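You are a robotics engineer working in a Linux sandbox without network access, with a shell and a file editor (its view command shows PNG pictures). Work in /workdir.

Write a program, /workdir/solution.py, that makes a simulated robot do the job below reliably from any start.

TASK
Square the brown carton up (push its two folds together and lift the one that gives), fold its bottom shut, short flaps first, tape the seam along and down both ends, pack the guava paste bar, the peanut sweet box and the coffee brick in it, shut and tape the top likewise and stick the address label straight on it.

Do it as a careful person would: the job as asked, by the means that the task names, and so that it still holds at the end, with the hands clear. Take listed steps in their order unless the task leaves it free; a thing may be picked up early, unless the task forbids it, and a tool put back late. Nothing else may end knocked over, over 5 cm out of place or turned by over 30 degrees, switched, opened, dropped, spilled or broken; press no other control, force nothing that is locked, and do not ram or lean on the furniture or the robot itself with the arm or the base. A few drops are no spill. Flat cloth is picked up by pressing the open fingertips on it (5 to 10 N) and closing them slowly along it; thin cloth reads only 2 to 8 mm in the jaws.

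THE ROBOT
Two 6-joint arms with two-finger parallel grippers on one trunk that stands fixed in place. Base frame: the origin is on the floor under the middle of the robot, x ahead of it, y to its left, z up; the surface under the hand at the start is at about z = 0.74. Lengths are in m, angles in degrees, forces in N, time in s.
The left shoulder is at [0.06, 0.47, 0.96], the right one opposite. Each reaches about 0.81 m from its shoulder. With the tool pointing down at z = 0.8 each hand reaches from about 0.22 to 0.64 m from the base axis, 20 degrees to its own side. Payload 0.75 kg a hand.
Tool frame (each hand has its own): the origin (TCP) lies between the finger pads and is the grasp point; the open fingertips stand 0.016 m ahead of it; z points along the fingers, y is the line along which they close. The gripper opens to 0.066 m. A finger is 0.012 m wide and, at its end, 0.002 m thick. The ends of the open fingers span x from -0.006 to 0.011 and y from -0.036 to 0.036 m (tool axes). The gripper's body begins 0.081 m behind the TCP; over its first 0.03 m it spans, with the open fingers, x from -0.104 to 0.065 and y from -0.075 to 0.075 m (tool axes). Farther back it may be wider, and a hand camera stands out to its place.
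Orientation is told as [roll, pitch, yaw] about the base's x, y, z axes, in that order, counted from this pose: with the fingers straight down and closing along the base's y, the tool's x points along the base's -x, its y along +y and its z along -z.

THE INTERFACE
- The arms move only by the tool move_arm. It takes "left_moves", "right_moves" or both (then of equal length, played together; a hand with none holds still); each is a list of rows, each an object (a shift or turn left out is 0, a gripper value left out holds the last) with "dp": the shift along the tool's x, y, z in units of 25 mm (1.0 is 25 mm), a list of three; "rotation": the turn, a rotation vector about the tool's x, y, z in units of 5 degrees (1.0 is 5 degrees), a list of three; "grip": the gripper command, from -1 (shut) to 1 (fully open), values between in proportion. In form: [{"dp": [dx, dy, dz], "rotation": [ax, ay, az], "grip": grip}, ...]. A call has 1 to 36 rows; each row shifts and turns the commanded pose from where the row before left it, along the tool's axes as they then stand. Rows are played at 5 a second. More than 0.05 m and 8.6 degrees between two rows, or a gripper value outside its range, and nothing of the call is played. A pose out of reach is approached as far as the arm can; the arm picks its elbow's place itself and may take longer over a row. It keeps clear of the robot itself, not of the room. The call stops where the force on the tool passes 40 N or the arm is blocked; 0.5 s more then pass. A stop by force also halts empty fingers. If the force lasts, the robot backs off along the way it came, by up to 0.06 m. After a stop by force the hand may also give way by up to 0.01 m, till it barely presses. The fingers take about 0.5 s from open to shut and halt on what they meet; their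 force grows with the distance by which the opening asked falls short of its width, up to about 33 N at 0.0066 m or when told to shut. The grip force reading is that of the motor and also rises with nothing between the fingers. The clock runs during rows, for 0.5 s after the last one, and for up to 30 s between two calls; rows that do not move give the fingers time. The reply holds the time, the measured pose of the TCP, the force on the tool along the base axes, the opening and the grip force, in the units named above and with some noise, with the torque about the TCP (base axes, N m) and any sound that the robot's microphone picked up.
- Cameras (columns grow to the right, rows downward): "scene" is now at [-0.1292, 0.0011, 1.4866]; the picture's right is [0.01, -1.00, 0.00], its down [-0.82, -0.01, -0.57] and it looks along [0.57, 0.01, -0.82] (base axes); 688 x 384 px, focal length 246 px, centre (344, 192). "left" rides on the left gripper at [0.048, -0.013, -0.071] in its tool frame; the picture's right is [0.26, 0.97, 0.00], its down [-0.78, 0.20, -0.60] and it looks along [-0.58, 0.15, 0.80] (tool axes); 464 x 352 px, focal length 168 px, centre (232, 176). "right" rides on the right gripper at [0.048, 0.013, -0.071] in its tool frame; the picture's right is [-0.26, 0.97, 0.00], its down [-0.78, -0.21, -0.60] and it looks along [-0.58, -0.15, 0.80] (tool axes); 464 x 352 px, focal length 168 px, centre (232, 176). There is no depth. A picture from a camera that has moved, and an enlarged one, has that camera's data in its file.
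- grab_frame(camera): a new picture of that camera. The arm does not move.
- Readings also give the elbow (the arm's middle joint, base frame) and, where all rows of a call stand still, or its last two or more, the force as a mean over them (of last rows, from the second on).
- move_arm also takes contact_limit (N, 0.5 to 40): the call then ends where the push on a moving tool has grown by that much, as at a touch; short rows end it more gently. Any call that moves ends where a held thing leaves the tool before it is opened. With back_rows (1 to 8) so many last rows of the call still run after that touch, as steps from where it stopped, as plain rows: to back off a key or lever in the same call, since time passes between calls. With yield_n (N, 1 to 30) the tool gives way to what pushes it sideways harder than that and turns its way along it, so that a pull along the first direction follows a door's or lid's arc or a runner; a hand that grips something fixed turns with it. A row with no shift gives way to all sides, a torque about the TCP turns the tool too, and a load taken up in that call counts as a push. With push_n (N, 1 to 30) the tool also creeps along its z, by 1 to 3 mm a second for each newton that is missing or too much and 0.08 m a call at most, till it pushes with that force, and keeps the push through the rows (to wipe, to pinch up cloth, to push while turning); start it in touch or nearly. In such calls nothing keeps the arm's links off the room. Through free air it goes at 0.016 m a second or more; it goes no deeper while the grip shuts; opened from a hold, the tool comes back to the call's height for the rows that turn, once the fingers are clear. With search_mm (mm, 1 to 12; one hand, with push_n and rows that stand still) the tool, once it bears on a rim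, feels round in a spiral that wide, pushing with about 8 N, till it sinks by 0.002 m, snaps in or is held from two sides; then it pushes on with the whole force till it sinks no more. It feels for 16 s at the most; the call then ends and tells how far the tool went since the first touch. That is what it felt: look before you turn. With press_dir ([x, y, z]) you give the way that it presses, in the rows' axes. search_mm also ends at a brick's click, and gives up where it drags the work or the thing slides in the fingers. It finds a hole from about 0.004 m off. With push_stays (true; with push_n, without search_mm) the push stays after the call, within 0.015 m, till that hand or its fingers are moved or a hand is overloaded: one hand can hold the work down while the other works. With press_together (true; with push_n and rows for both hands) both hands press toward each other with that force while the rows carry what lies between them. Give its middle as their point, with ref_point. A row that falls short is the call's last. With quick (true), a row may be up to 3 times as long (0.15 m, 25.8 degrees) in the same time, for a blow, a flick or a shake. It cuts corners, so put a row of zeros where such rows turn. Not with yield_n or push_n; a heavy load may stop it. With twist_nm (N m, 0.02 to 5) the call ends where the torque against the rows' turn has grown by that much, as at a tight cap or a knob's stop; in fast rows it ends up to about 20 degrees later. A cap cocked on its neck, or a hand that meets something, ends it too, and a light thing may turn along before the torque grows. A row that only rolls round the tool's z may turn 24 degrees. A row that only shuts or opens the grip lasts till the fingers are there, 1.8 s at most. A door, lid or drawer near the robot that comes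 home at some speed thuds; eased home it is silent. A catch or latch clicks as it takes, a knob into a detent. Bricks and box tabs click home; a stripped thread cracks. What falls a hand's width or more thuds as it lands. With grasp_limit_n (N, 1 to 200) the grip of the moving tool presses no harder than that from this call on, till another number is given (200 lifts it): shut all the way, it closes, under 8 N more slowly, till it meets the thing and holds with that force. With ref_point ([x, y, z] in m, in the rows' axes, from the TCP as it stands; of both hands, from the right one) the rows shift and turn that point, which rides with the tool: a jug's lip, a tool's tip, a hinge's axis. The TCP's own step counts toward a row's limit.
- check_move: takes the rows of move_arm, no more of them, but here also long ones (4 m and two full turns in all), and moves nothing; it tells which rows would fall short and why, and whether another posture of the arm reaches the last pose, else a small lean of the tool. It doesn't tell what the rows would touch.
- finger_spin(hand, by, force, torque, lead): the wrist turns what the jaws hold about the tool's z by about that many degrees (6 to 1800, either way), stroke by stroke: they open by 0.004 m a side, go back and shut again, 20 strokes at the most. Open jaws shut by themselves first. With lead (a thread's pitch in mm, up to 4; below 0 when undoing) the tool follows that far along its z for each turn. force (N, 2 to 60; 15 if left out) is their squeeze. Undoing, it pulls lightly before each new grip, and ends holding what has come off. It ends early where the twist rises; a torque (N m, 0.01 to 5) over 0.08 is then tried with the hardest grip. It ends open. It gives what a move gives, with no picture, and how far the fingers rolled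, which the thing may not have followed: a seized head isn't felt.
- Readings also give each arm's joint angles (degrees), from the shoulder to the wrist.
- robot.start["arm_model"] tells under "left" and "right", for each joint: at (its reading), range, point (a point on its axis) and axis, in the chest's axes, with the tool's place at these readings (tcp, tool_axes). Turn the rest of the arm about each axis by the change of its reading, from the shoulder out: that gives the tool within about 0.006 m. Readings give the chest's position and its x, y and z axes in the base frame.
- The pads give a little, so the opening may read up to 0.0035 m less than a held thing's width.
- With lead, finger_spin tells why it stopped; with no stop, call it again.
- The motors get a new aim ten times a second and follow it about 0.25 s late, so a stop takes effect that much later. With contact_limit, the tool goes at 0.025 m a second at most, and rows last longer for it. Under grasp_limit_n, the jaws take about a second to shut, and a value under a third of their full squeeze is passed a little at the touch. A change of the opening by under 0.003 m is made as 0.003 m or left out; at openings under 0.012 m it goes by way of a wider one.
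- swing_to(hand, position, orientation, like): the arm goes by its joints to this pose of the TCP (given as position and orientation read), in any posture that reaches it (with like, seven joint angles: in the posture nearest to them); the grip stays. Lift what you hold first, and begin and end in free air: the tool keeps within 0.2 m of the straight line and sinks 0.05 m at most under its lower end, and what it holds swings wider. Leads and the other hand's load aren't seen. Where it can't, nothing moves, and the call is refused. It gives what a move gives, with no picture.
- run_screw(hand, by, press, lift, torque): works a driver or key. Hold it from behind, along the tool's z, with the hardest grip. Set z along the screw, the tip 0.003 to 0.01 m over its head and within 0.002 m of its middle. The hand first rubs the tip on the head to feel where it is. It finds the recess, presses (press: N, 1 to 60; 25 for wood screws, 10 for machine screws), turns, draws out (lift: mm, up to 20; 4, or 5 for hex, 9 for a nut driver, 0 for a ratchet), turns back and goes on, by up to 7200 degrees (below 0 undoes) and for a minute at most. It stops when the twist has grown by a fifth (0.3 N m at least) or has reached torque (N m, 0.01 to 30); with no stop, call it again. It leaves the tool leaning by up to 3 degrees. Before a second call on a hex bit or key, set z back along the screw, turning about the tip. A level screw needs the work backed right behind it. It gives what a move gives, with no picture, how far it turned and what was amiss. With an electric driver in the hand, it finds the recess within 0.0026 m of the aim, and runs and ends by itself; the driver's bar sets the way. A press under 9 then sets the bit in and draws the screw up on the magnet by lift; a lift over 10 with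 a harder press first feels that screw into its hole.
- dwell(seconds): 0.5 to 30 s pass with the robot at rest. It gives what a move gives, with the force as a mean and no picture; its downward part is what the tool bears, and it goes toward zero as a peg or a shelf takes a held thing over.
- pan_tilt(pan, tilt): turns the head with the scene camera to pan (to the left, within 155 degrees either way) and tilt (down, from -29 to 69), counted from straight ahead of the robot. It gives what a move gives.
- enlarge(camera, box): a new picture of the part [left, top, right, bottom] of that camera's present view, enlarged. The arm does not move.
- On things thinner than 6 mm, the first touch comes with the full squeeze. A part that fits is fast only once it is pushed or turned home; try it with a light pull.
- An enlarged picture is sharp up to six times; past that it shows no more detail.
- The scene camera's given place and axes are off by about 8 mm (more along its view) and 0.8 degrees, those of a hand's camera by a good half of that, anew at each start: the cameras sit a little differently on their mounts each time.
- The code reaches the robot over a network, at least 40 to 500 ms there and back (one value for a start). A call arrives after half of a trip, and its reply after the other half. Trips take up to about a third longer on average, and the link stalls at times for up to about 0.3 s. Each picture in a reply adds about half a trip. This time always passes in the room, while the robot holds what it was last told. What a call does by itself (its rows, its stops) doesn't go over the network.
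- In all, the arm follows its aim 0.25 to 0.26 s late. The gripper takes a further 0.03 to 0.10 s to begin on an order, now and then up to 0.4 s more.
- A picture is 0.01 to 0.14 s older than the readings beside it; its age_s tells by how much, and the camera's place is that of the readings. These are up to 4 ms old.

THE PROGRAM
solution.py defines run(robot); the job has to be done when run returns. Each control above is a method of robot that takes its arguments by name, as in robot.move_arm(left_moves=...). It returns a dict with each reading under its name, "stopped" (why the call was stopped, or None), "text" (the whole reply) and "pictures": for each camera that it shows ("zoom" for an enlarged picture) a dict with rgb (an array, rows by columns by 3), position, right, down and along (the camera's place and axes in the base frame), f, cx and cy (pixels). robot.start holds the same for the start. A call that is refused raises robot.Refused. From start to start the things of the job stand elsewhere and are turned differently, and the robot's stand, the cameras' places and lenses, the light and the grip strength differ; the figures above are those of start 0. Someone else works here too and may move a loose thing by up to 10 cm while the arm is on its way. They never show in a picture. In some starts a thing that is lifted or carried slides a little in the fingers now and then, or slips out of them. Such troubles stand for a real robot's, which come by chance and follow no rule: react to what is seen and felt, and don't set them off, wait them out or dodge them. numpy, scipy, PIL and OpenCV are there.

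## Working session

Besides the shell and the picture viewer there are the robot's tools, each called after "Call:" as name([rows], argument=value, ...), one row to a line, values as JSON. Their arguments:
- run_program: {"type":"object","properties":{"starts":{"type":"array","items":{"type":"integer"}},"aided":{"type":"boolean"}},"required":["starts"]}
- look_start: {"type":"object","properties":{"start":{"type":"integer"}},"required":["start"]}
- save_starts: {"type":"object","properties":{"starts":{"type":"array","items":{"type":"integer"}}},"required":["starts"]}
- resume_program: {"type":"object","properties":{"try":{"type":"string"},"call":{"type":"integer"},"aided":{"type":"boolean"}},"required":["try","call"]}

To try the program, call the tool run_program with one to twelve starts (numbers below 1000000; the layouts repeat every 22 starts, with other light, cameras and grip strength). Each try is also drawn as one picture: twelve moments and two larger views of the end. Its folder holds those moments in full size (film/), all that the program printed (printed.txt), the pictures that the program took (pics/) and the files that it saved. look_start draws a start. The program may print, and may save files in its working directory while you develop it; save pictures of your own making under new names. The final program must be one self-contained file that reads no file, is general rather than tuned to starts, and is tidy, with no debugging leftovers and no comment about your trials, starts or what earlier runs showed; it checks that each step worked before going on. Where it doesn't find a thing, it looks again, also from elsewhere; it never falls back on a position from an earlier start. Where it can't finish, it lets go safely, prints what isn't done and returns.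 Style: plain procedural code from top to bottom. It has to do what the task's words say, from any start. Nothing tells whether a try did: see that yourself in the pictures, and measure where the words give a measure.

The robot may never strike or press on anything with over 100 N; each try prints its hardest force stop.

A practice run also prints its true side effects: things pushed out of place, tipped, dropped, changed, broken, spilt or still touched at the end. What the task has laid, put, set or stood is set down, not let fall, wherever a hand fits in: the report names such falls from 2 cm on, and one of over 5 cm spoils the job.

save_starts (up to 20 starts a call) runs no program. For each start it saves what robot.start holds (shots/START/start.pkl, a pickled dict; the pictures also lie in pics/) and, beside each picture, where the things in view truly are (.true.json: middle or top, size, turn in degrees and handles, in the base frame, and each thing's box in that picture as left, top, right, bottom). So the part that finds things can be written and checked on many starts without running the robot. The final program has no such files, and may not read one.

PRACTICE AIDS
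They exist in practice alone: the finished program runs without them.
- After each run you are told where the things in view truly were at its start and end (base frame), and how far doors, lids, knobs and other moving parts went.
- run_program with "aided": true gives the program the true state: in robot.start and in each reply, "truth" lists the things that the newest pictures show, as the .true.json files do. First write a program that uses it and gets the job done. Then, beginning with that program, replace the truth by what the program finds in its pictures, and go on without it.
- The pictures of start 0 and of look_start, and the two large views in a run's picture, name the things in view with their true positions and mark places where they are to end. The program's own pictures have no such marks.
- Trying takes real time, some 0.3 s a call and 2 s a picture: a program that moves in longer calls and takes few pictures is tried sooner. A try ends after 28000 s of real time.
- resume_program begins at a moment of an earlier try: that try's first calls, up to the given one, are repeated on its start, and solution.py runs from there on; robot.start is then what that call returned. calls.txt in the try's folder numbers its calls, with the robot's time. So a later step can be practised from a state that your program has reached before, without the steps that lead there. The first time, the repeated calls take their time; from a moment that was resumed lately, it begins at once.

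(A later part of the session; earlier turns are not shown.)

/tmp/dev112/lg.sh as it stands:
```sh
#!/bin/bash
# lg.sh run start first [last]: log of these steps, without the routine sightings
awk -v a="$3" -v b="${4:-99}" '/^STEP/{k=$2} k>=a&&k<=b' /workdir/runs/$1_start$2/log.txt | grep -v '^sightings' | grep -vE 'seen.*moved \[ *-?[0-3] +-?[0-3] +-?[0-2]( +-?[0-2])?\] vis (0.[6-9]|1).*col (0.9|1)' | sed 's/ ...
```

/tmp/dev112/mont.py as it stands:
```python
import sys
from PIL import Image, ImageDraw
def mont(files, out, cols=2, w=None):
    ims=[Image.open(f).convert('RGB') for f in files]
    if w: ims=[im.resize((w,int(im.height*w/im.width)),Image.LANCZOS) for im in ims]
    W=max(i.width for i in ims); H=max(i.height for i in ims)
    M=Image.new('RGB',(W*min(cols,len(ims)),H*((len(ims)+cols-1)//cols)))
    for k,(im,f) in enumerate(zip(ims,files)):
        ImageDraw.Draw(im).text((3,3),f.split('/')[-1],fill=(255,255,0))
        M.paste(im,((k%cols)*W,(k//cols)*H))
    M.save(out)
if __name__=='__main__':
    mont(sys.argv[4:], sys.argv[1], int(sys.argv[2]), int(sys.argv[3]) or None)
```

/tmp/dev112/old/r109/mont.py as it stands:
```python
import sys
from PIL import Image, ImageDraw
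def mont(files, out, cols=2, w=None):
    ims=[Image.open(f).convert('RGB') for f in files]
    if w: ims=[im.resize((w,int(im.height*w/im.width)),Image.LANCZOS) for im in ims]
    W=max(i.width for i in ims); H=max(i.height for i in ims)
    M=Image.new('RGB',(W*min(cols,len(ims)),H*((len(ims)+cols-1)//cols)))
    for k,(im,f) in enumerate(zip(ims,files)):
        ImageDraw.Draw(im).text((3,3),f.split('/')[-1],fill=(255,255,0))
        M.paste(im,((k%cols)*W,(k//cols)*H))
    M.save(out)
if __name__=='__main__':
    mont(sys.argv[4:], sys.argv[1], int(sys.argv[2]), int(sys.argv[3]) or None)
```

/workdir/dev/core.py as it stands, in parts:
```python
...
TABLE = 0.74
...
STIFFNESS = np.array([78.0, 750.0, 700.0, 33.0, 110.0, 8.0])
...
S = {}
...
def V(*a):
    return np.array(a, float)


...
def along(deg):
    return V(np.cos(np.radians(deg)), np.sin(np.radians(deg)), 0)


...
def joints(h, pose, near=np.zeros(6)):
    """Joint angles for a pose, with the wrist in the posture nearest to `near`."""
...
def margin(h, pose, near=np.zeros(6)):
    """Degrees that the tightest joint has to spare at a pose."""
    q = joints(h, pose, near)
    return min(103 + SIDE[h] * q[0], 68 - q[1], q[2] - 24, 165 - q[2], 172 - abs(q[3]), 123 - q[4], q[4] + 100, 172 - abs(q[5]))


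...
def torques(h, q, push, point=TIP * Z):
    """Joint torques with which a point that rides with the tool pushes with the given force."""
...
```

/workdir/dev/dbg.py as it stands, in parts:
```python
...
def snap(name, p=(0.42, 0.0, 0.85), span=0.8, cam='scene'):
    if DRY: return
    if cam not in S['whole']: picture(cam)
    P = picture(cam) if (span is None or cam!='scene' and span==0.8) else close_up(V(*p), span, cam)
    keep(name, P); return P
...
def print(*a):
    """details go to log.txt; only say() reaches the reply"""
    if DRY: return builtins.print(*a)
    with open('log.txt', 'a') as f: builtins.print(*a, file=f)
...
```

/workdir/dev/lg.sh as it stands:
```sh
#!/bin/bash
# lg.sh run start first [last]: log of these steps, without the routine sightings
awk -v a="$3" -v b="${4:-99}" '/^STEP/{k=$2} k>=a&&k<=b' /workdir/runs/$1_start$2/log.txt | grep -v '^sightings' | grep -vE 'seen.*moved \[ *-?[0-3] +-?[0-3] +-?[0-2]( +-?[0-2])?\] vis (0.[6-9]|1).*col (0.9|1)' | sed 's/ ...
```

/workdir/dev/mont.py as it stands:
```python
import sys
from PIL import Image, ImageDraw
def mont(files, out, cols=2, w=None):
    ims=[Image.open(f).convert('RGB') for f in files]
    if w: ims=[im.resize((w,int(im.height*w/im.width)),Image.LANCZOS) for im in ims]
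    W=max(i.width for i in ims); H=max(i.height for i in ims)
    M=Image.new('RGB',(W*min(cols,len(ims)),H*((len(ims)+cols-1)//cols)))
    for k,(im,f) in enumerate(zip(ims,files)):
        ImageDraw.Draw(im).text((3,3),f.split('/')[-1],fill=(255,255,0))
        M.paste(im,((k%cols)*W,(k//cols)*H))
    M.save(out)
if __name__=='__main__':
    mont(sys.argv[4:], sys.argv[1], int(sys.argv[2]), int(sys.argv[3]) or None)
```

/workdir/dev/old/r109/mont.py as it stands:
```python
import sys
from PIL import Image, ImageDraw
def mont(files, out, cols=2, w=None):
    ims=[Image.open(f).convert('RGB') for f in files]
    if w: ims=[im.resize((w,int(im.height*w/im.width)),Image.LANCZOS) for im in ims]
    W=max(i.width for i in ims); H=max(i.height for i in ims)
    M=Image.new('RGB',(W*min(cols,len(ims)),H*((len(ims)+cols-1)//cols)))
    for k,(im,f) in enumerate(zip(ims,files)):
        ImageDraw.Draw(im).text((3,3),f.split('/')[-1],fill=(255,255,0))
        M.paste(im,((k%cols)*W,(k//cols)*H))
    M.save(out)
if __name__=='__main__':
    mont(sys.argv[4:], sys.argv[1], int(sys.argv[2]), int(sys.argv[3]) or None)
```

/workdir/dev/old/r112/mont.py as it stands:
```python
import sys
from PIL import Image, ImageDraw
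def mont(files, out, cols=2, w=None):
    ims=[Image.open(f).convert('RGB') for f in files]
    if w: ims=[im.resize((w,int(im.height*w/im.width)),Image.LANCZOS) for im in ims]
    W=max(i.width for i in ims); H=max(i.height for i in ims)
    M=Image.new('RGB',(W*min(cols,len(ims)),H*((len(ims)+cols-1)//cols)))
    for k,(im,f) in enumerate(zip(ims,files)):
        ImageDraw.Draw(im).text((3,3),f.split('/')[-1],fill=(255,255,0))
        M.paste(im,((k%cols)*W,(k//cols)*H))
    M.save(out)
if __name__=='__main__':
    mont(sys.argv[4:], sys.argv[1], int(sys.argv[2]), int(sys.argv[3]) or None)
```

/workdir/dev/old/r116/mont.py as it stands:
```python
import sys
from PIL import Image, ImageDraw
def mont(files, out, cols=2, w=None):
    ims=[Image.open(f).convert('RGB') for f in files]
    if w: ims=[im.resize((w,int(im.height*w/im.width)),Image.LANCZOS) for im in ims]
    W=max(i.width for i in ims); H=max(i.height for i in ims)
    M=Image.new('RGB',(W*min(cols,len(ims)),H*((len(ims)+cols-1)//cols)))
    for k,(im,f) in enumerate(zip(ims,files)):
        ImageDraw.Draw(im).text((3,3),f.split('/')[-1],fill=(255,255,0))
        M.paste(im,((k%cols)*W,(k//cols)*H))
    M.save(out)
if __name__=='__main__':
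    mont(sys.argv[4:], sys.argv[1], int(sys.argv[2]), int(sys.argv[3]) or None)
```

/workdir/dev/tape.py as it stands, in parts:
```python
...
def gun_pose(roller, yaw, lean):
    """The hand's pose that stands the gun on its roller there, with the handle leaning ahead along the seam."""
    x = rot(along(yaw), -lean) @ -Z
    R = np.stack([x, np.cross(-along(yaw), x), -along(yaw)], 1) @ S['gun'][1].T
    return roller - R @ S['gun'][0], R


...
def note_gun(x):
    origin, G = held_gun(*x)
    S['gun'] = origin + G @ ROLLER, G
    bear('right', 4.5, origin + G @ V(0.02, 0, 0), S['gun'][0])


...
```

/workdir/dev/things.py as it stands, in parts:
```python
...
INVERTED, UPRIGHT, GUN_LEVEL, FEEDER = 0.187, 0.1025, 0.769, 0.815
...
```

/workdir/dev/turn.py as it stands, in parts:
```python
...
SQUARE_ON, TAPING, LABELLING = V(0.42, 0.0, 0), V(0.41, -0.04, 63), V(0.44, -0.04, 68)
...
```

```bash
cd /workdir/dev; W=175 ./lg.sh 140 1004 5 | grep -v "^ seen\|eased\|shut\|slant"; W=175 ./lg.sh 141 58 5 | grep -v "^ seen\|eased\|shut\|slant"
```

```text
STEP 5 #0 304s taping the bottom [[0.4075041435092066, -0.043289907748669004, 61.247733044358355], 0.187, 80, 52, 52]
held 344s |l 327 -9 947 lag 0,0,0 F-0,-0,21 w42.9 br[358, -112, 876] -28.0 
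 seam [-0.001 -0.4 ] 0.3959218
 gun [ 7.594 0.104 -2.388 -1.792 -1.486 -1.122] [0.847 0.791 0.094]
 roll -180,-62,3 fk -183,-193,-72 true -199,-196,-74 psi3 axis -2,-1 twist 0,-0,1 F 1,-1,-2 w21.8 box 6,4,0 
 roll -126,-53,3 fk -118,3,-51 true -135,-1,-53 psi4 axis 1,-1 twist 0,-0,3 F -9,7,-5 w21.8 box 6,4,0 
 roll -126,-53,3 fk -107,6,-49 true -134,0,-53 psi5 axis 2,-0 twist -0,-1,6 F -11,12,-3 w22.7 box 7,4,0 
 roll -126,-33,3 fk -106,9,-21 true -135,5,-24 psi6 axis 1,-1 twist -0,-1,6 F -2,-4,-6 w23.0 box 7,4,0 HEARD rip
 roll -126,-12,3 fk -105,9,-2 true -135,4,-6 psi6 axis 1,-1 twist 0,-1,6 F 1,-9,-8 w22.7 box 7,3,0 HEARD rip
 roll -130,20,3 fk -127,4,27 true -144,1,24 psi5 axis 0,-0 twist -0,-0,3 F 7,-15,-11 w21.8 box 6,4,0 HEARD rip
 roll -105,22,0 fk -104,1,15 true -119,-5,12 psi2 axis 0,1 twist -0,-1,2 F -3,6,-4 w21.8 box 6,4,0 
 roll -100,12,0 fk -99,6,14 true -112,-3,12 psi2 axis 1,0 twist 0,-2,2 F -7,10,12 w21.8 box 6,4,0 
 roll -100,12,0 fk -100,7,14 true -112,-3,11 psi2 axis 1,0 twist 0,-2,1 F -5,9,11 w21.8 box 6,4,0 
 roll -100,12,0 fk -100,8,13 true -112,-3,11 psi2 axis 1,0 twist 0,-2,1 F -6,8,13 w21.8 box 6,4,0 
 roll -80,12,0 fk -82,6,13 true -93,-5,11 psi2 axis 1,1 twist -0,-3,1 F -6,8,12 w21.8 box 6,4,0 HEARD rip
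 roll -60,12,0 fk -62,7,13 true -73,-6,11 psi2 axis 1,1 twist -0,-3,1 F -5,8,12 w21.8 box 6,4,0 HEARD rip
 roll -40,12,0 fk -41,5,13 true -54,-7,11 psi2 axis 1,1 twist -0,-3,2 F -4,8,11 w21.8 box 6,4,0 HEARD rip
 roll -20,12,0 fk -21,6,13 true -33,-6,11 psi2 axis 1,1 twist -0,-3,1 F -4,8,11 w21.8 box 6,4,0 HEARD rip
 roll 0,12,0 fk 1,6,14 true -10,-6,12 psi1 axis 1,1 twist -0,-3,1 F -4,8,10 w21.8 box 6,4,0 HEARD rip
 roll 20,12,0 fk 23,6,14 true 12,-8,11 psi1 axis 1,1 twist 0,-3,1 F -4,7,11 w21.8 box 6,4,0 HEARD rip
 roll 40,12,0 fk 42,5,14 true 32,-8,11 psi1 axis 1,1 twist -0,-3,1 F -2,7,11 w21.8 box 6,4,0 HEARD rip
 roll 60,12,0 fk 63,6,14 true 52,-9,11 psi1 axis 1,1 twist 0,-3,2 F -3,6,11 w21.8 box 6,4,0 HEARD rip
 roll 80,12,0 fk 83,7,14 true 72,-9,11 psi1 axis 1,1 twist -0,-3,1 F -3,8,11 w21.8 box 6,4,0 HEARD rip
 roll 95,12,0 fk 96,7,14 true 86,-8,11 psi1 axis 1,1 twist -0,-3,1 F -2,7,10 w21.8 box 6,4,0 HEARD rip
 roll 112,12,0 fk 113,7,14 true 102,-9,11 psi1 axis 1,1 twist -0,-3,1 F -2,6,10 w21.8 box 6,4,0 HEARD rip
 roll 112,36,0 fk 118,3,25 true 110,-13,22 psi-0 axis 1,3 twist -0,-4,1 F -1,-10,-10 w21.8 box 6,4,0 
 roll 148,-16,56 fk 149,7,-11 true 137,-13,-9 psi61 axis 1,1 twist 0,-3,2 F 3,-1,4 w21.8 box 6,4,0 
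 roll 146,-26,56 fk 150,10,-15 true 136,-13,-9 psi63 axis 0,2 twist 0,-4,3 F 9,2,6 w21.8 box 6,5,0 
 roll 130,-28,56 fk 148,11,-12 true 135,-14,-10 psi61 axis -0,1 twist 0,-5,2 F 18,7,4 w21.8 box 6,5,0 
 roll 130,-28,56 fk 146,12,-10 true 136,-14,-9 psi61 axis -0,1 twist 0,-5,1 F 19,7,3 w21.8 box 6,5,0 
 roll 130,-50,56 fk 131,16,-16 true 137,-15,-10 psi66 axis 4,4 twist 0,-8,3 F 11,3,10 w21.8 box -11,6,2 HEARD rip
 roll 128,-50,46 fk 133,16,-13 true 137,-13,-8 psi56 axis 2,4 twist 0,-8,3 F 17,6,10 w21.8 box -11,6,2 
 roll 128,-50,38 fk 132,19,-9 true 137,-15,-6 psi46 axis 2,4 twist 0,-9,2 F 15,6,14 w21.8 box -11,6,2 
 roll 128,-50,32 fk 131,22,-7 true 137,-14,-5 psi40 axis 1,4 twist 0,-10,1 F 15,4,16 w21.8 box -11,6,2 
 roll 130,35,55 fk 121,2,26 true 130,-16,28 psi57 axis 6,1 twist 0,-4,2 F 2,4,-9 w21.8 box -10,4,2 
laid 461s |r 541 -282 760 lag -5,-3,11 F-5,-3,8 w21.8 HEARD snap
 gun back [ 8.091 -1.005 1.177]
 tape [ 0.383 0.355 0.352 0.355 0.349 0.372 0.362 0.347 0.356 0.372 0.368 0.371 0.416 -0.003]
TROUBLE #112 476s the tape is not all along the seam and down both ends | tape:1341
at 476s |l 384 528 1096 lag 2,-0,2 F5,1,2 w46.1 |r 385 -527 1095 lag 1,-0,3 F6,-1,4 w52.8 
 tape [ 0.381 0.35 0.351 0.351 0.356 0.366 0.366 0.35 0.358 0.375 0.362 0.374 0.409 -0.006]
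held 520s |l 343 -21 946 lag 0,0,0 F1,-2,22 w42.9 lbf=95 rbf=94 in[413, -43, 921] -26.0 
 seam [ 0.01 -0.8 ] 0.003345833
 gun [ 8.92 0.745 -3.577 -2.063 -0.845 -1.722] [0.827 0.808 0.095]
 roll -180,-62,3 fk -182,-197,-68 true -198,-194,-70 psi3 axis -4,-1 twist 0,0,1 F 1,-1,-2 w21.8 box 7,2,0 
 stop: row 2 (right hand): passed its limit at 40 N 
 !reach right [ 0.5899 -0.1119 1.1126] [ 28. 46. 16. 20. 82. -30.]
laid 548s |r 554 -282 759 lag -18,-2,10 F-8,-3,9 w21.8 
TROUBLE #151 553s a move was cut short (stopped in row 2 (right hand): the force on the tool passed its limit at 40 N (the readings are from after the stop)) | tape:1335 run_t
at 553s |l 342 -21 947 lag 0,0,-1 F0,1,0 w42.9 |r 535 -283 899 lag 2,-1,15 F2,1,-4 w52.8 
ABORT step 5 SystemExit('trouble') 
STEP 5 #0 249s taping the bottom [[0.4058096666645778, -0.041960327047458466, 59.26232313142345], 0.187, 80, 52, 52]
held 280s |l 330 -4 944 lag 0,0,0 F0,-2,22 w42.9 br[356, -109, 876] -30.0 
 seam [-0.003 -0. ] 0.39034328
 gun [ 0.962 -0.407 -3.089 -0.149 -4.985 0.803] [0.864 0.822 0.096]
 roll -180,-62,3 fk -179,-177,-68 true -188,-181,-68 psi2 axis 1,-4 twist -0,-0,1 F 1,-1,-3 w21.8 box 5,6,1 
 roll -126,-53,3 fk -123,3,-50 true -136,-3,-52 psi4 axis 2,-0 twist -0,-1,3 F -11,13,-3 w21.8 box 5,6,1 HEARD rip
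 roll -126,-33,3 fk -117,5,-25 true -136,2,-27 psi5 axis 2,-1 twist -0,-0,4 F -0,-8,-8 w22.1 box 6,5,1 HEARD rip
 roll -126,-12,3 fk -112,5,-2 true -134,3,-4 psi4 axis 1,-1 twist -0,-0,4 F 1,-12,-10 w22.1 box 10,4,1 HEARD rip
 roll -130,20,3 fk -127,4,26 true -141,-1,25 psi6 axis 1,-0 twist -0,-0,3 F 7,-13,-11 w21.8 box 4,7,1 
 roll -105,22,0 fk -104,1,15 true -117,-3,13 psi3 axis 1,0 twist 0,0,3 F -7,19,4 w21.8 box 4,7,1 
 roll -100,12,0 fk -99,5,12 true -108,-3,12 psi2 axis 1,-0 twist -0,-1,2 F -4,7,7 w21.8 box 4,7,1 HEARD rip
 roll -80,12,0 fk -82,5,12 true -89,-4,12 psi2 axis 1,-0 twist -0,-2,1 F -5,9,11 w21.8 box 4,7,1 HEARD rip
 roll -60,12,0 fk -61,5,12 true -71,-3,11 psi2 axis 1,-0 twist -0,-1,2 F -5,10,11 w21.8 box 4,7,1 HEARD rip
 roll -40,12,0 fk -41,4,12 true -49,-5,11 psi2 axis 2,-0 twist -0,-1,1 F -5,8,11 w21.8 box 4,7,1 HEARD rip
 roll -20,12,0 fk -21,5,12 true -30,-7,11 psi2 axis 2,1 twist -0,-2,2 F -4,9,10 w21.8 box 4,7,1 HEARD rip
 roll 0,12,0 fk 1,6,13 true -7,-4,11 psi1 axis 2,0 twist 0,-2,1 F -3,9,11 w21.8 box 4,7,1 HEARD rip
 roll 20,12,0 fk 21,5,13 true 13,-5,11 psi1 axis 2,0 twist 0,-2,2 F -3,6,9 w21.8 box 4,7,1 HEARD rip
 roll 40,12,0 fk 42,6,13 true 33,-4,11 psi1 axis 2,0 twist 0,-2,2 F -3,8,10 w21.8 box 4,7,1 HEARD rip
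 roll 60,12,0 fk 63,6,13 true 57,-5,11 psi0 axis 2,-0 twist -0,-2,1 F -1,7,11 w21.8 box 4,7,1 HEARD rip
 roll 80,12,0 fk 80,5,13 true 72,-7,11 psi1 axis 2,1 twist -0,-3,1 F -2,4,8 w21.8 box 4,7,1 HEARD rip
 roll 95,12,0 fk 97,6,13 true 90,-5,11 psi0 axis 2,-0 twist -0,-2,1 F -1,6,9 w21.8 box 4,7,1 HEARD rip
 roll 112,12,0 fk 113,6,13 true 107,-5,11 psi0 axis 2,-0 twist -0,-2,1 F -1,6,12 w21.8 box 4,7,1 HEARD rip
 roll 112,36,0 fk 118,2,22 true 110,-10,19 psi0 axis 2,2 twist 0,-2,2 F -1,-10,-9 w21.8 box 4,7,1 
 roll 148,-16,56 fk 145,1,-11 true 136,-16,-10 psi58 axis 2,-0 twist -0,-2,2 F 6,4,2 w21.8 box 4,7,1 
 roll 146,-26,56 fk 146,4,-14 true 135,-16,-10 psi61 axis 1,0 twist -0,-3,2 F 9,3,4 w21.8 box 5,10,1 
 roll 130,-28,56 fk 145,8,-15 true 134,-17,-10 psi61 axis 0,0 twist -0,-4,2 F 19,6,5 w21.8 box 5,12,1 
 roll 130,-28,56 fk 143,8,-13 true 135,-15,-10 psi61 axis -0,-0 twist -0,-3,2 F 15,-0,3 w21.8 box 3,12,1 
 roll 130,-50,56 fk 130,13,-24 true 136,-16,-11 psi68 axis 1,2 twist -0,-4,5 F 11,1,12 w22.1 box -16,17,2 
 roll 130,-50,56 fk 130,13,-25 true 136,-17,-10 psi69 axis 1,2 twist 0,-4,6 F 15,3,9 w22.4 box -16,17,2 
 roll 128,-50,46 fk 133,13,-21 true 136,-17,-10 psi58 axis -1,1 twist -0,-4,5 F 17,6,10 w22.4 box -16,20,2 
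 roll 128,-50,38 fk 133,18,-17 true 136,-17,-8 psi49 axis -1,0 twist 0,-5,5 F 17,4,15 w22.1 box -16,24,2 
 roll 128,-50,32 fk 130,22,-12 true 136,-16,-7 psi41 axis -1,-0 twist -0,-5,4 F 15,4,18 w22.1 box -15,25,2 
 roll 130,35,55 fk 120,-2,18 true 134,-20,21 psi57 axis 3,-0 twist -0,0,2 F 5,7,-6 w21.8 box -17,19,2 
laid 367s |r 546 -284 764 lag -6,-4,12 F-8,-4,8 w21.8 HEARD snap
 gun back [2.639 1.313 0.366]
 tape [ 0.402 0.305 0.304 0.313 0.311 0.33 0.327 0.317 0.31 0.332 0.331 0.353 -0.012 -0.001]
TROUBLE #108 380s the tape is not all along the seam and down both ends | tape:1341
at 380s |l 385 528 1097 lag 1,-0,2 F5,1,2 w46.0 |r 386 -528 1096 lag -0,0,3 F7,-1,2 w52.8 
 tape [ 0.374 0.3 0.308 0.316 0.314 0.334 0.328 0.313 0.319 0.339 0.328 0.356 -0.001 0. ]
held 412s |l 347 -13 943 lag 0,0,0 F-1,-1,20 w42.9 lbf=92 rbf=92 in[418, -42, 921] -29.0 
 seam [0.005 2.4 ] 0.0026138306
 gun [ 1.465 -0.296 -2.539 0.782 -4.969 1.334] [0.859 0.833 0.095]
 roll -180,-62,3 fk -179,-179,-66 true -190,-175,-66 psi3 axis 2,-5 twist -0,1,1 F 2,-0,-2 w21.8 box 3,4,0 
 roll -126,-53,3 fk -122,2,-48 true -134,5,-49 psi4 axis 2,-1 twist -0,1,2 F -9,7,-6 w21.8 box 3,4,0 HEARD rip
 roll -126,-33,3 fk -121,3,-21 true -135,7,-23 psi5 axis 1,-2 twist -0,1,3 F 2,-14,-10 w21.8 box 3,4,0 HEARD rip
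 roll -126,-12,3 fk -116,5,5 true -131,7,4 psi5 axis 1,-2 twist -0,0,3 F 0,-10,-5 w22.1 box 3,4,0 HEARD rip
 !reach right [ 0.5593 -0.1111 1.1379] [ 30. 41. 18. 17. 86. -29.]
 roll -130,20,3 fk -130,0,25 true -143,4,27 psi6 axis 0,-1 twist -0,1,3 F 1,-1,-4 w21.8 box 3,4,0 
 !reach right [ 0.5559 -0.1092 1.1409] [ 31. 41. 19. 17. 86. -29.]
 stop: row 4 (right hand): passed its limit at 40 N 
 !reach right [ 0.5645 -0.1097 1.117 ] [ 30. 45. 16. 17. 89. -27.]
laid 446s |r 553 -289 765 lag -14,1,11 F-5,-1,9 w21.8 HEARD snap
TROUBLE #157 449s a move was cut short (stopped in row 4 (right hand): the force on the tool passed its limit at 40 N (the readings are from after the stop)) | tape:1335 run_t
at 449s |l 346 -14 944 lag 0,1,-1 F-1,-0,1 w42.9 |r 538 -291 905 lag 1,3,16 F1,0,-4 w52.8 
ABORT step 5 SystemExit('trouble') 
```

```bash
cd /workdir/dev; W=175 ./lg.sh 142 47 5 | grep -v "^ seen\|eased\|shut\|slant" | grep -v "roll -\?[0-8]0,12"
```

```text
STEP 5 #0 241s taping the bottom [[0.39807212946303017, -0.03642114661469717, 61.524252139792814], 0.187, 80, 52, 52]
held 272s |l 323 2 946 lag 0,0,0 F-0,-2,22 w42.9 br[348, -107, 876] -30.0 
 seam [-0.002 -0. ] 0.39200002
 gun [ 6.616 0.673 0.623 -0.215 -1.638 0.234] [0.881 0.882 0.084]
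 roll -180,-62,3 fk -180,-188,-73 true -186,-188,-75 psi3 axis -1,-2 twist 0,0,1 F 3,-1,-4 w21.8 box 3,-1,-1 
 roll -126,-53,3 fk -111,6,-49 true -135,5,-54 psi7 axis 0,-1 twist 0,-0,6 F -11,12,-3 w23.0 box 3,-1,-1 
 roll -126,-53,3 fk -103,9,-46 true -135,7,-52 psi7 axis 1,-1 twist -0,-1,8 F -13,14,-1 w23.7 box 5,-2,-1 
 roll -126,-33,3 fk -101,9,-21 true -135,7,-27 psi8 axis 0,-1 twist -0,-1,9 F 3,-11,-10 w23.7 box 6,-2,-1 HEARD rip
 roll -126,-12,3 fk -101,9,-1 true -135,7,-7 psi8 axis -0,-1 twist -0,-1,9 F 5,-13,-11 w23.7 box 6,-2,-1 
 roll -126,-12,3 fk -99,9,0 true -135,7,-6 psi8 axis 0,-1 twist -0,-1,9 F 1,-9,-8 w23.7 box 7,-3,-1 HEARD rip
 roll -130,20,3 fk -125,4,26 true -132,-2,21 psi4 axis -1,1 twist -0,-1,1 F 8,-14,-13 w21.8 box 3,-1,-1 
 roll -105,22,0 fk -103,1,16 true -108,-4,12 psi1 axis -1,1 twist -0,-1,1 F -10,18,4 w21.8 box 3,-1,-1 
 roll -100,12,0 fk -99,6,15 true -103,-2,11 psi1 axis -1,-0 twist -0,-2,1 F -2,2,6 w21.8 box 3,-1,-1 HEARD rip
 roll 0,12,0 fk 1,7,16 true -4,-4,11 psi1 axis -1,0 twist 0,-2,1 F -3,9,12 w21.8 box 3,-1,-1 HEARD rip
 roll 95,12,0 fk 98,8,16 true 93,-5,11 psi0 axis -1,0 twist 0,-3,1 F -2,6,8 w21.8 box 3,-1,-1 HEARD rip
 roll 109,12,0 fk 113,8,15 true 109,-6,11 psi-0 axis -1,0 twist 0,-3,0 F -1,3,7 w21.8 box 3,-1,-1 HEARD rip
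 roll 109,36,0 fk 117,3,25 true 114,-10,21 psi-1 axis -1,2 twist 0,-3,0 F 0,-12,-10 w21.8 box 3,-1,-1 
 roll 148,-16,56 fk 153,6,-25 true 146,-7,-27 psi55 axis 1,0 twist 0,-3,0 F 1,1,0 w21.8 box 3,-1,-1 
 roll 146,-26,56 fk 144,6,-30 true 138,-8,-31 psi57 axis 2,1 twist -0,-3,0 F 7,9,-3 w21.8 box 3,-1,-1 
 roll 130,-28,56 fk 125,8,-27 true 140,-10,-50 psi50 axis 2,0 twist 1,-3,-8 F 13,13,-6 w24.0 box 3,-1,-1 HEARD snap, rip
 roll 130,-50,56 fk 125,8,-44 true 140,-10,-67 psi50 axis 2,1 twist 1,-4,-8 F 5,0,-1 w24.0 box 3,-1,-1 
 roll 130,-50,56 fk 124,10,-45 true 140,-11,-70 psi50 axis 2,1 twist 1,-4,-9 F 10,4,-0 w24.3 box 3,-1,-1 
 roll 128,-50,46 fk 117,10,-44 true 141,-15,-66 psi39 axis 2,2 twist 1,-5,-10 F 13,13,-4 w25.0 box 3,-1,-1 
 roll 128,-50,38 fk 121,11,-42 true 148,-15,-61 psi31 axis 0,3 twist 1,-5,-10 F 13,11,-1 w25.0 box 3,-1,-1 
 roll 128,-50,32 fk 124,12,-41 true 152,-17,-57 psi25 axis -0,3 twist 1,-6,-10 F 12,10,0 w25.0 box 3,-1,-1 
 roll 130,35,55 fk 126,4,29 true 140,-13,9 psi48 axis 3,0 twist 1,-3,-7 F 4,5,-8 w23.7 box 3,-1,-1 
laid 360s |r 515 -323 760 lag -5,0,13 F-5,-2,8 w21.8 HEARD snap
 gun back [10.374 -0.355 -1.179]
 tape [ 0.309 0.283 0.275 0.295 0.287 0.293 0.293 0.292 0.297 0.303 0.292 0.313 -0.006 -0. ]
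TROUBLE #114 372s the tape is not all along the seam and down both ends | tape:1341
at 372s |l 384 528 1097 lag 2,-0,1 F3,1,0 w45.8 |r 387 -527 1098 lag -1,-0,0 F1,-1,-5 w52.8 
 tape [ 0.312 0.281 0.279 0.292 0.29 0.291 0.295 0.295 0.295 0.3 0.293 0.313 -0.001 0.002]
held 404s |l 322 2 945 lag 0,0,0 F0,-3,22 w42.6 lbf=93 rbf=92 in[391, -32, 921] -30.0 
 seam [-0.012 0.8 ] 0.001990614
 gun [ 4.479 0.81 -0.325 -0.221 -2.246 0.517] [0.88 0.883 0.08 ]
 roll -180,-62,3 fk -177,-187,-70 true -185,-184,-71 psi3 axis -1,-2 twist -0,-0,1 F 2,-1,-2 w21.8 box 3,-4,-1 
 roll -126,-53,3 fk -110,6,-48 true -136,8,-54 psi7 axis 0,-1 twist -0,0,7 F -11,13,-2 w23.0 box 3,-4,-1 
 roll -126,-53,3 fk -105,8,-47 true -137,11,-53 psi8 axis 0,-1 twist -0,-0,8 F -12,12,-2 w23.7 box 5,-5,-1 
 roll -126,-33,3 fk -102,8,-21 true -136,11,-28 psi8 axis 0,-1 twist -0,-0,8 F -2,-5,-5 w23.7 box 7,-5,-1 HEARD rip
 roll -126,-12,3 fk -102,8,-1 true -133,9,-8 psi7 axis 0,-1 twist -0,-0,8 F 3,-12,-10 w23.7 box 6,-4,-1 
 roll -126,-12,3 fk -101,8,0 true -134,10,-6 psi7 axis 0,-1 twist -0,-0,8 F 0,-10,-9 w23.4 box 7,-5,-1 HEARD rip
 roll -130,20,3 fk -125,5,25 true -130,4,21 psi4 axis -1,-0 twist -0,-1,1 F 6,-12,-11 w21.8 box 2,-3,-1 
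 roll -105,22,0 fk -103,1,18 true -106,2,13 psi0 axis -1,0 twist 0,0,1 F -7,11,0 w21.8 box 2,-3,-1 
 roll -100,12,0 fk -97,6,16 true -100,0,11 psi1 axis -1,0 twist 0,-2,1 F -7,11,11 w21.8 box 2,-3,-1 HEARD rip
 roll 0,12,0 fk 5,6,16 true 1,-3,11 psi1 axis -1,1 twist -0,-3,1 F -4,8,10 w21.8 box 2,-3,-1 HEARD rip
 roll 95,12,0 fk 100,6,15 true 95,-2,11 psi0 axis -1,-0 twist -0,-2,0 F -3,9,10 w21.8 box 3,-4,-1 
 roll 95,12,0 fk 100,6,15 true 95,-2,11 psi0 axis -1,-0 twist -0,-2,0 F -1,9,11 w21.8 box 3,-4,-1 
 roll 95,12,0 fk 100,8,15 true 96,-4,12 psi-0 axis -1,0 twist 0,-3,0 F -3,9,12 w21.8 box 3,-4,-1 
 roll 108,12,0 fk 113,8,15 true 110,-3,11 psi-1 axis -1,0 twist 0,-3,-0 F -3,5,10 w21.8 box 3,-4,-1 HEARD rip
 roll 108,36,0 fk 116,3,24 true 114,-5,20 psi-0 axis -1,1 twist 0,-2,0 F 0,-12,-10 w21.8 box 2,-3,-1 
 roll 148,-16,56 fk 153,6,-22 true 147,-2,-24 psi55 axis 0,-0 twist -0,-3,0 F 1,1,-1 w21.8 box 2,-3,-1 
 roll 146,-26,56 fk 146,7,-28 true 140,-1,-29 psi56 axis 0,-0 twist -0,-3,0 F 5,7,-3 w21.8 box 2,-3,-1 
 roll 130,-28,56 fk 130,8,-31 true 137,-1,-48 psi51 axis -0,0 twist 0,-2,-6 F 8,6,-8 w23.7 box 3,-4,-1 HEARD rip
 roll 130,-50,56 fk 130,9,-47 true 138,-1,-65 psi51 axis -1,1 twist 0,-2,-6 F 5,0,0 w23.7 box 3,-2,-1 
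 roll 130,-50,56 fk 128,10,-47 true 139,2,-67 psi51 axis -1,-0 twist 1,-2,-7 F 4,-4,-1 w24.0 box 3,-2,-1 
 roll 128,-50,46 fk 122,10,-48 true 139,-3,-68 psi40 axis -1,0 twist 1,-2,-8 F 13,12,-4 w24.6 box 3,-4,-1 HEARD snap
 roll 128,-50,38 fk 125,11,-45 true 146,-3,-62 psi33 axis -2,1 twist 1,-2,-9 F 14,13,-2 w24.6 box 3,-4,-1 
 roll 128,-50,32 fk 128,12,-43 true 150,-3,-59 psi27 axis -2,0 twist 1,-3,-9 F 14,11,1 w24.6 box 3,-4,-1 
 roll 130,35,55 fk 127,4,29 true 142,-6,7 psi47 axis 1,-0 twist 1,-2,-8 F 1,2,-8 w24.3 box 3,-4,-1 
laid 491s |r 517 -322 761 lag -5,-0,13 F-2,-1,5 w21.8 
 gun back [ 9.535 0.531 -0.596]
 tape [0.312 0.285 0.277 0.296 0.285 0.29 0.295 0.292 0.294 0.303 0.291 0.31 0.315 0.315]
ALL DONE 504s
```

```bash
cd /workdir/dev
ls ../runs/140_start1004/pics | grep png | grep -v "scene\|zoom" | tr '\n' ' '; ls ../runs/140_start1004/*.png; ls ../runs/140_start1004/pics | grep scene.png | tr '\n' ' '; cat off.py
```

```text
198_left.png 199_right.png 225_right.png 342_right.png ../runs/140_start1004/film.png
../runs/140_start1004/s01_stays_red3.png
../runs/140_start1004/s02_fit.png
../runs/140_start1004/s03_fit.png
../runs/140_start1004/s04_taped.png
../runs/140_start1004/s05_trouble.png
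../runs/140_start1004/s06_taped.png
../runs/140_start1004/s07_stays_red3.png
../runs/140_start1004/s08_fit.png
../runs/140_start1004/s09_fit.png
../runs/140_start1004/s10_trouble.png
200_scene.png 202_scene.png 227_scene.png 231_scene.png 233_scene.png 235_scene.png 237_scene.png 239_scene.png 241_scene.png 243_scene.png 245_scene.png 247_scene.png 249_scene.png 251_scene.png 253_scene.png 255_scene.png 259_scene.png 261_scene.png 263_scene.png 265_scene.png 270_scene.png 272_scene.png 274_scene.png 276_scene.png 278_scene.png 280_scene.png 282_scene.png 284_scene.png 286_scene.png 288_scene.png 290_scene.png 292_scene.png 294_scene.png 311_scene.png 320_scene.png 344_scene.png # offline helpers
import json,glob,sys,time,pickle,os
for f in ('core','cam','see','cal','things'): exec(open(f'/workdir/dev/{f}.py').read())
np.set_printoptions(precision=2,suppress=True,linewidth=200)
def reset(): S.update(offset={h: np.zeros(6) for h in HANDS}, mount={c: np.zeros(6) for c in HANDS + ('scene',)})
reset()
def load(f):
    f=f.rsplit('.',1)[0] if f.endswith(('.png','.json')) else f
    J=json.load(open(f+'.json')); J['rgb']=cv2.imread(f+'.png')[...,::-1].copy(); S['r']=J['r']
    if 'eye' in J: P={**J,**{k:np.array(J[k]) for k in ('eye','C','middle')}}
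    else:
        cam='scene' if J['position'][2]>1.45 else min(HANDS,key=lambda h:np.linalg.norm(told(h)[0]-J['position']))
        P={**view(J,cam),'cam':cam,'truth':J['truth'],'extra':J['extra']}
    P['file']=f; return P
def show(ims,cols=3,out='/tmp/m.png'):
    ims=[np.dstack([i]*3) if i.ndim==2 else i for i in ims]; H=max(i.shape[0] for i in ims); W=max(i.shape[1] for i in ims)
    M=np.zeros((H*((len(ims)+cols-1)//cols),W*cols,3),np.uint8)
    for k,i in enumerate(ims): M[k//cols*H:k//cols*H+i.shape[0],k%cols*W:k%cols*W+i.shape[1]]=i
    cv2.imwrite(out,M[...,::-1])
def overlay(P,parts):
    im=P['rgb'].copy()
    for m in paint(P,parts).values(): cv2.drawContours(im,cv2.findContours(m,cv2.RETR_LIST,cv2.CHAIN_APPROX_NONE)[0],-1,(0,255,0),1)
    return im
```

```bash
cd /workdir/dev; R=../runs/140_start1004; python3 mont.py /tmp/m.png 2 600 $R/s02_fit.png $R/s03_fit.png $R/pics/263_scene.png $R/pics/284_scene.png
```

```text
(no output)
```

View /tmp/m.png

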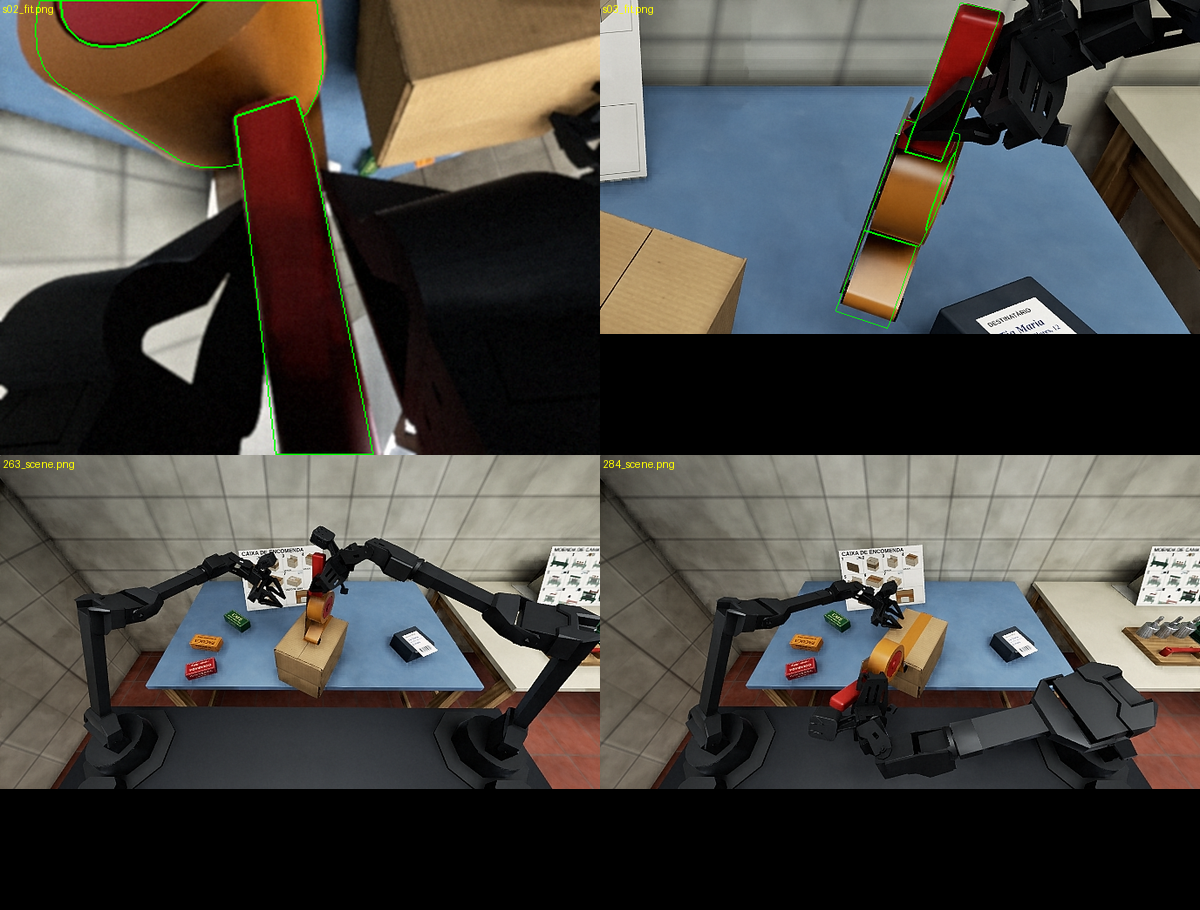

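```bash
cd /workdir/dev; mkdir -p old/r138; cp core.py cam.py see.py cal.py things.py sq.py turn.py flap.py tape.py pack.py label.py job.py dbg.py old/r138/; cat > k81.py <<'EOF'
exec(open('off.py').read())
for f in ('sq','turn','flap','tape'): exec(open(f+'.py').read())
S.update(q={},load={},point={})
note_gun(V(0.005,0,0,-1,-2,0))
def at(x,rim,e,z,lean,n=0.003):
    m,yaw=V(*x[:2],TABLE),x[2]
    return gun_pose(m + e * along(yaw + 90) + n * along(yaw) + (rim + 0.002 + z) * Z, yaw, lean)
for x in (V(0.399,-0.036,62),TAPING,V(0.418,-0.042,61),V(0.425,-0.03,63),V(0.425,-0.03,58),V(0.425,-0.03,68)):
    print(x*(1000,1000,1))
    for lean in (3,9,14):
        print('   lean',lean,[joints('right',at(x,INVERTED,*w,lean))[2].round() for w in ((-0.17,-0.04),(-0.155,-0.06),(-0.1255,-0.012),(-0.1335,0.02),(-0.1255,0.023))], joints('right',at(x,INVERTED,-0.1335,0.02,lean)).round(), joints('right',at(x,UPRIGHT,-0.155,-0.06,lean)).round())
    print('   top', [joints('right',at(x,INVERTED,*w))[2].round() for w in ((-0.105,0.022,0),(-0.097,0.022,0),(-0.097,0.022,5),(-0.08,0.012,0))])
for rim in (INVERTED,UPRIGHT):
  for w in ((-0.13,-0.03,3),(-0.13,-0.03,9),(0,0.012,0),(0.135,-0.02,56),(0.158,-0.02,56)):
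    p=at(TAPING,rim,*w); S['q']['right']=q=joints('right',p); t=along(153)
    print(rim,w,q.round(),round(margin('right',p)),'give t %.1f mm/N'%(1000*np.sum(torques('right',q,t,S['gun'][0])**2/STIFFNESS)))
EOF
python3 k81.py
```

```text
[399. -36.  62.]
   lean 3 [np.float64(48.0), np.float64(57.0), np.float64(51.0), np.float64(37.0), np.float64(39.0)] [ 32.  32.  37.  17.  73. -30.] [ 30.  31.  71.  26.  44. -46.]
   lean 9 [np.float64(57.0), np.float64(64.0), np.float64(58.0), np.float64(47.0), np.float64(48.0)] [ 36.  26.  47.  10.  66. -29.] [ 34.  27.  77.  19.  37. -42.]
   lean 14 [np.float64(63.0), np.float64(70.0), np.float64(64.0), np.float64(54.0), np.float64(54.0)] [ 40.  22.  54.   4.  61. -28.] [ 37.  25.  82.  11.  31. -37.]
   top [np.float64(40.0), np.float64(43.0), np.float64(49.0), np.float64(50.0)]
[410. -40.  63.]
   lean 3 [np.float64(41.0), np.float64(52.0), np.float64(46.0), np.float64(29.0), np.float64(31.0)] [ 31.  36.  29.  18.  78. -30.] [ 29.  33.  67.  26.  46. -47.]
   lean 9 [np.float64(52.0), np.float64(60.0), np.float64(55.0), np.float64(42.0), np.float64(43.0)] [ 35.  29.  42.  12.  69. -31.] [ 33.  29.  74.  20.  39. -45.]
   lean 14 [np.float64(60.0), np.float64(66.0), np.float64(61.0), np.float64(50.0), np.float64(51.0)] [ 38.  24.  50.   6.  63. -30.] [ 36.  26.  79.  13.  33. -40.]
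   top [np.float64(33.0), np.float64(36.0), np.float64(44.0), np.float64(45.0)]
[418. -42.  61.]
   lean 3 [np.float64(42.0), np.float64(52.0), np.float64(46.0), np.float64(29.0), np.float64(31.0)] [ 31.  36.  29.  17.  77. -29.] [ 29.  33.  67.  25.  45. -45.]
   lean 9 [np.float64(52.0), np.float64(60.0), np.float64(54.0), np.float64(42.0), np.float64(43.0)] [ 34.  29.  42.  11.  68. -30.] [ 32.  29.  74.  19.  38. -43.]
   lean 14 [np.float64(60.0), np.float64(66.0), np.float64(60.0), np.float64(50.0), np.float64(50.0)] [ 38.  24.  50.   5.  63. -29.] [ 35.  26.  79.  11.  33. -38.]
   top [np.float64(33.0), np.float64(36.0), np.float64(44.0), np.float64(45.0)]
[425. -30.  63.]
   lean 3 [np.float64(25.0), np.float64(41.0), np.float64(34.0), np.float64(16.0), np.float64(16.0)] [ 31.  44.  16.  17.  83. -29.] [ 29.  37.  59.  25.  49. -45.]
   lean 9 [np.float64(42.0), np.float64(52.0), np.float64(46.0), np.float64(29.0), np.float64(31.0)] [ 35.  36.  29.  11.  74. -30.] [ 33.  33.  67.  19.  41. -43.]
   lean 14 [np.float64(52.0), np.float64(59.0), np.float64(53.0), np.float64(41.0), np.float64(42.0)] [ 38.  30.  41.   6.  66. -30.] [ 36.  30.  73.  12.  35. -40.]
   top [np.float64(16.0), np.float64(16.0), np.float64(33.0), np.float64(34.0)]
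[425. -30.  58.]
   lean 3 [np.float64(42.0), np.float64(51.0), np.float64(45.0), np.float64(26.0), np.float64(28.0)] [ 32.  38.  26.  14.  77. -25.] [ 29.  33.  66.  22.  44. -40.]
   lean 9 [np.float64(51.0), np.float64(59.0), np.float64(52.0), np.float64(39.0), np.float64(40.0)] [ 35.  30.  39.   8.  69. -26.] [ 33.  30.  73.  15.  37. -36.]
   lean 14 [np.float64(58.0), np.float64(64.0), np.float64(57.0), np.float64(47.0), np.float64(47.0)] [ 39.  26.  47.   2.  64. -24.] [ 36.  27.  77.   6.  33. -30.]
   top [np.float64(31.0), np.float64(34.0), np.float64(41.0), np.float64(43.0)]
[425. -30.  68.]
   lean 3 [np.float64(16.0), np.float64(25.0), np.float64(16.0), np.float64(16.0), np.float64(16.0)] [ 31.  45.  16.  20.  84. -33.] [ 29.  42.  50.  27.  54. -49.]
   lean 9 [np.float64(30.0), np.float64(44.0), np.float64(38.0), np.float64(16.0), np.float64(16.0)] [ 34.  44.  16.  15.  81. -34.] [ 32.  36.  61.  22.  45. -49.]
   lean 14 [np.float64(44.0), np.float64(54.0), np.float64(48.0), np.float64(33.0), np.float64(35.0)] [ 37.  34.  33.  10.  70. -35.] [ 35.  33.  68.  18.  38. -47.]
   top [np.float64(16.0), np.float64(16.0), np.float64(16.0), np.float64(16.0)]
0.187 (-0.13, -0.03, 3) [ 32.  30.  50.  19.  63. -35.] 26 give t 9.3 mm/N
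0.187 (-0.13, -0.03, 9) [ 35.  25.  58.  13.  57. -34.] 34 give t 9.4 mm/N
0.187 (0, 0.012, 0) [ 44.  19.  60.  13.  62. -21.] 36 give t 9.7 mm/N
0.187 (0.135, -0.02, 56) [ 97.  33.  66. -68.  75.  28.] 6 give t 6.0 mm/N
0.187 (0.158, -0.02, 56) [ 99.  37.  61. -67.  78.  27.] 4 give t 6.0 mm/N
0.1025 (-0.13, -0.03, 3) [ 32.  29.  68.  23.  48. -42.] 39 give t 8.9 mm/N
0.1025 (-0.13, -0.03, 9) [ 35.  25.  74.  16.  41. -39.] 43 give t 8.9 mm/N
0.1025 (0, 0.012, 0) [ 44.  18.  77.  16.  46. -26.] 50 give t 9.2 mm/N
0.1025 (0.135, -0.02, 56) [ 97.  39.  74. -71.  71.  41.] 6 give t 5.8 mm/N
0.1025 (0.158, -0.02, 56) [ 99.  41.  69. -70.  73.  39.] 4 give t 5.8 mm/N
```

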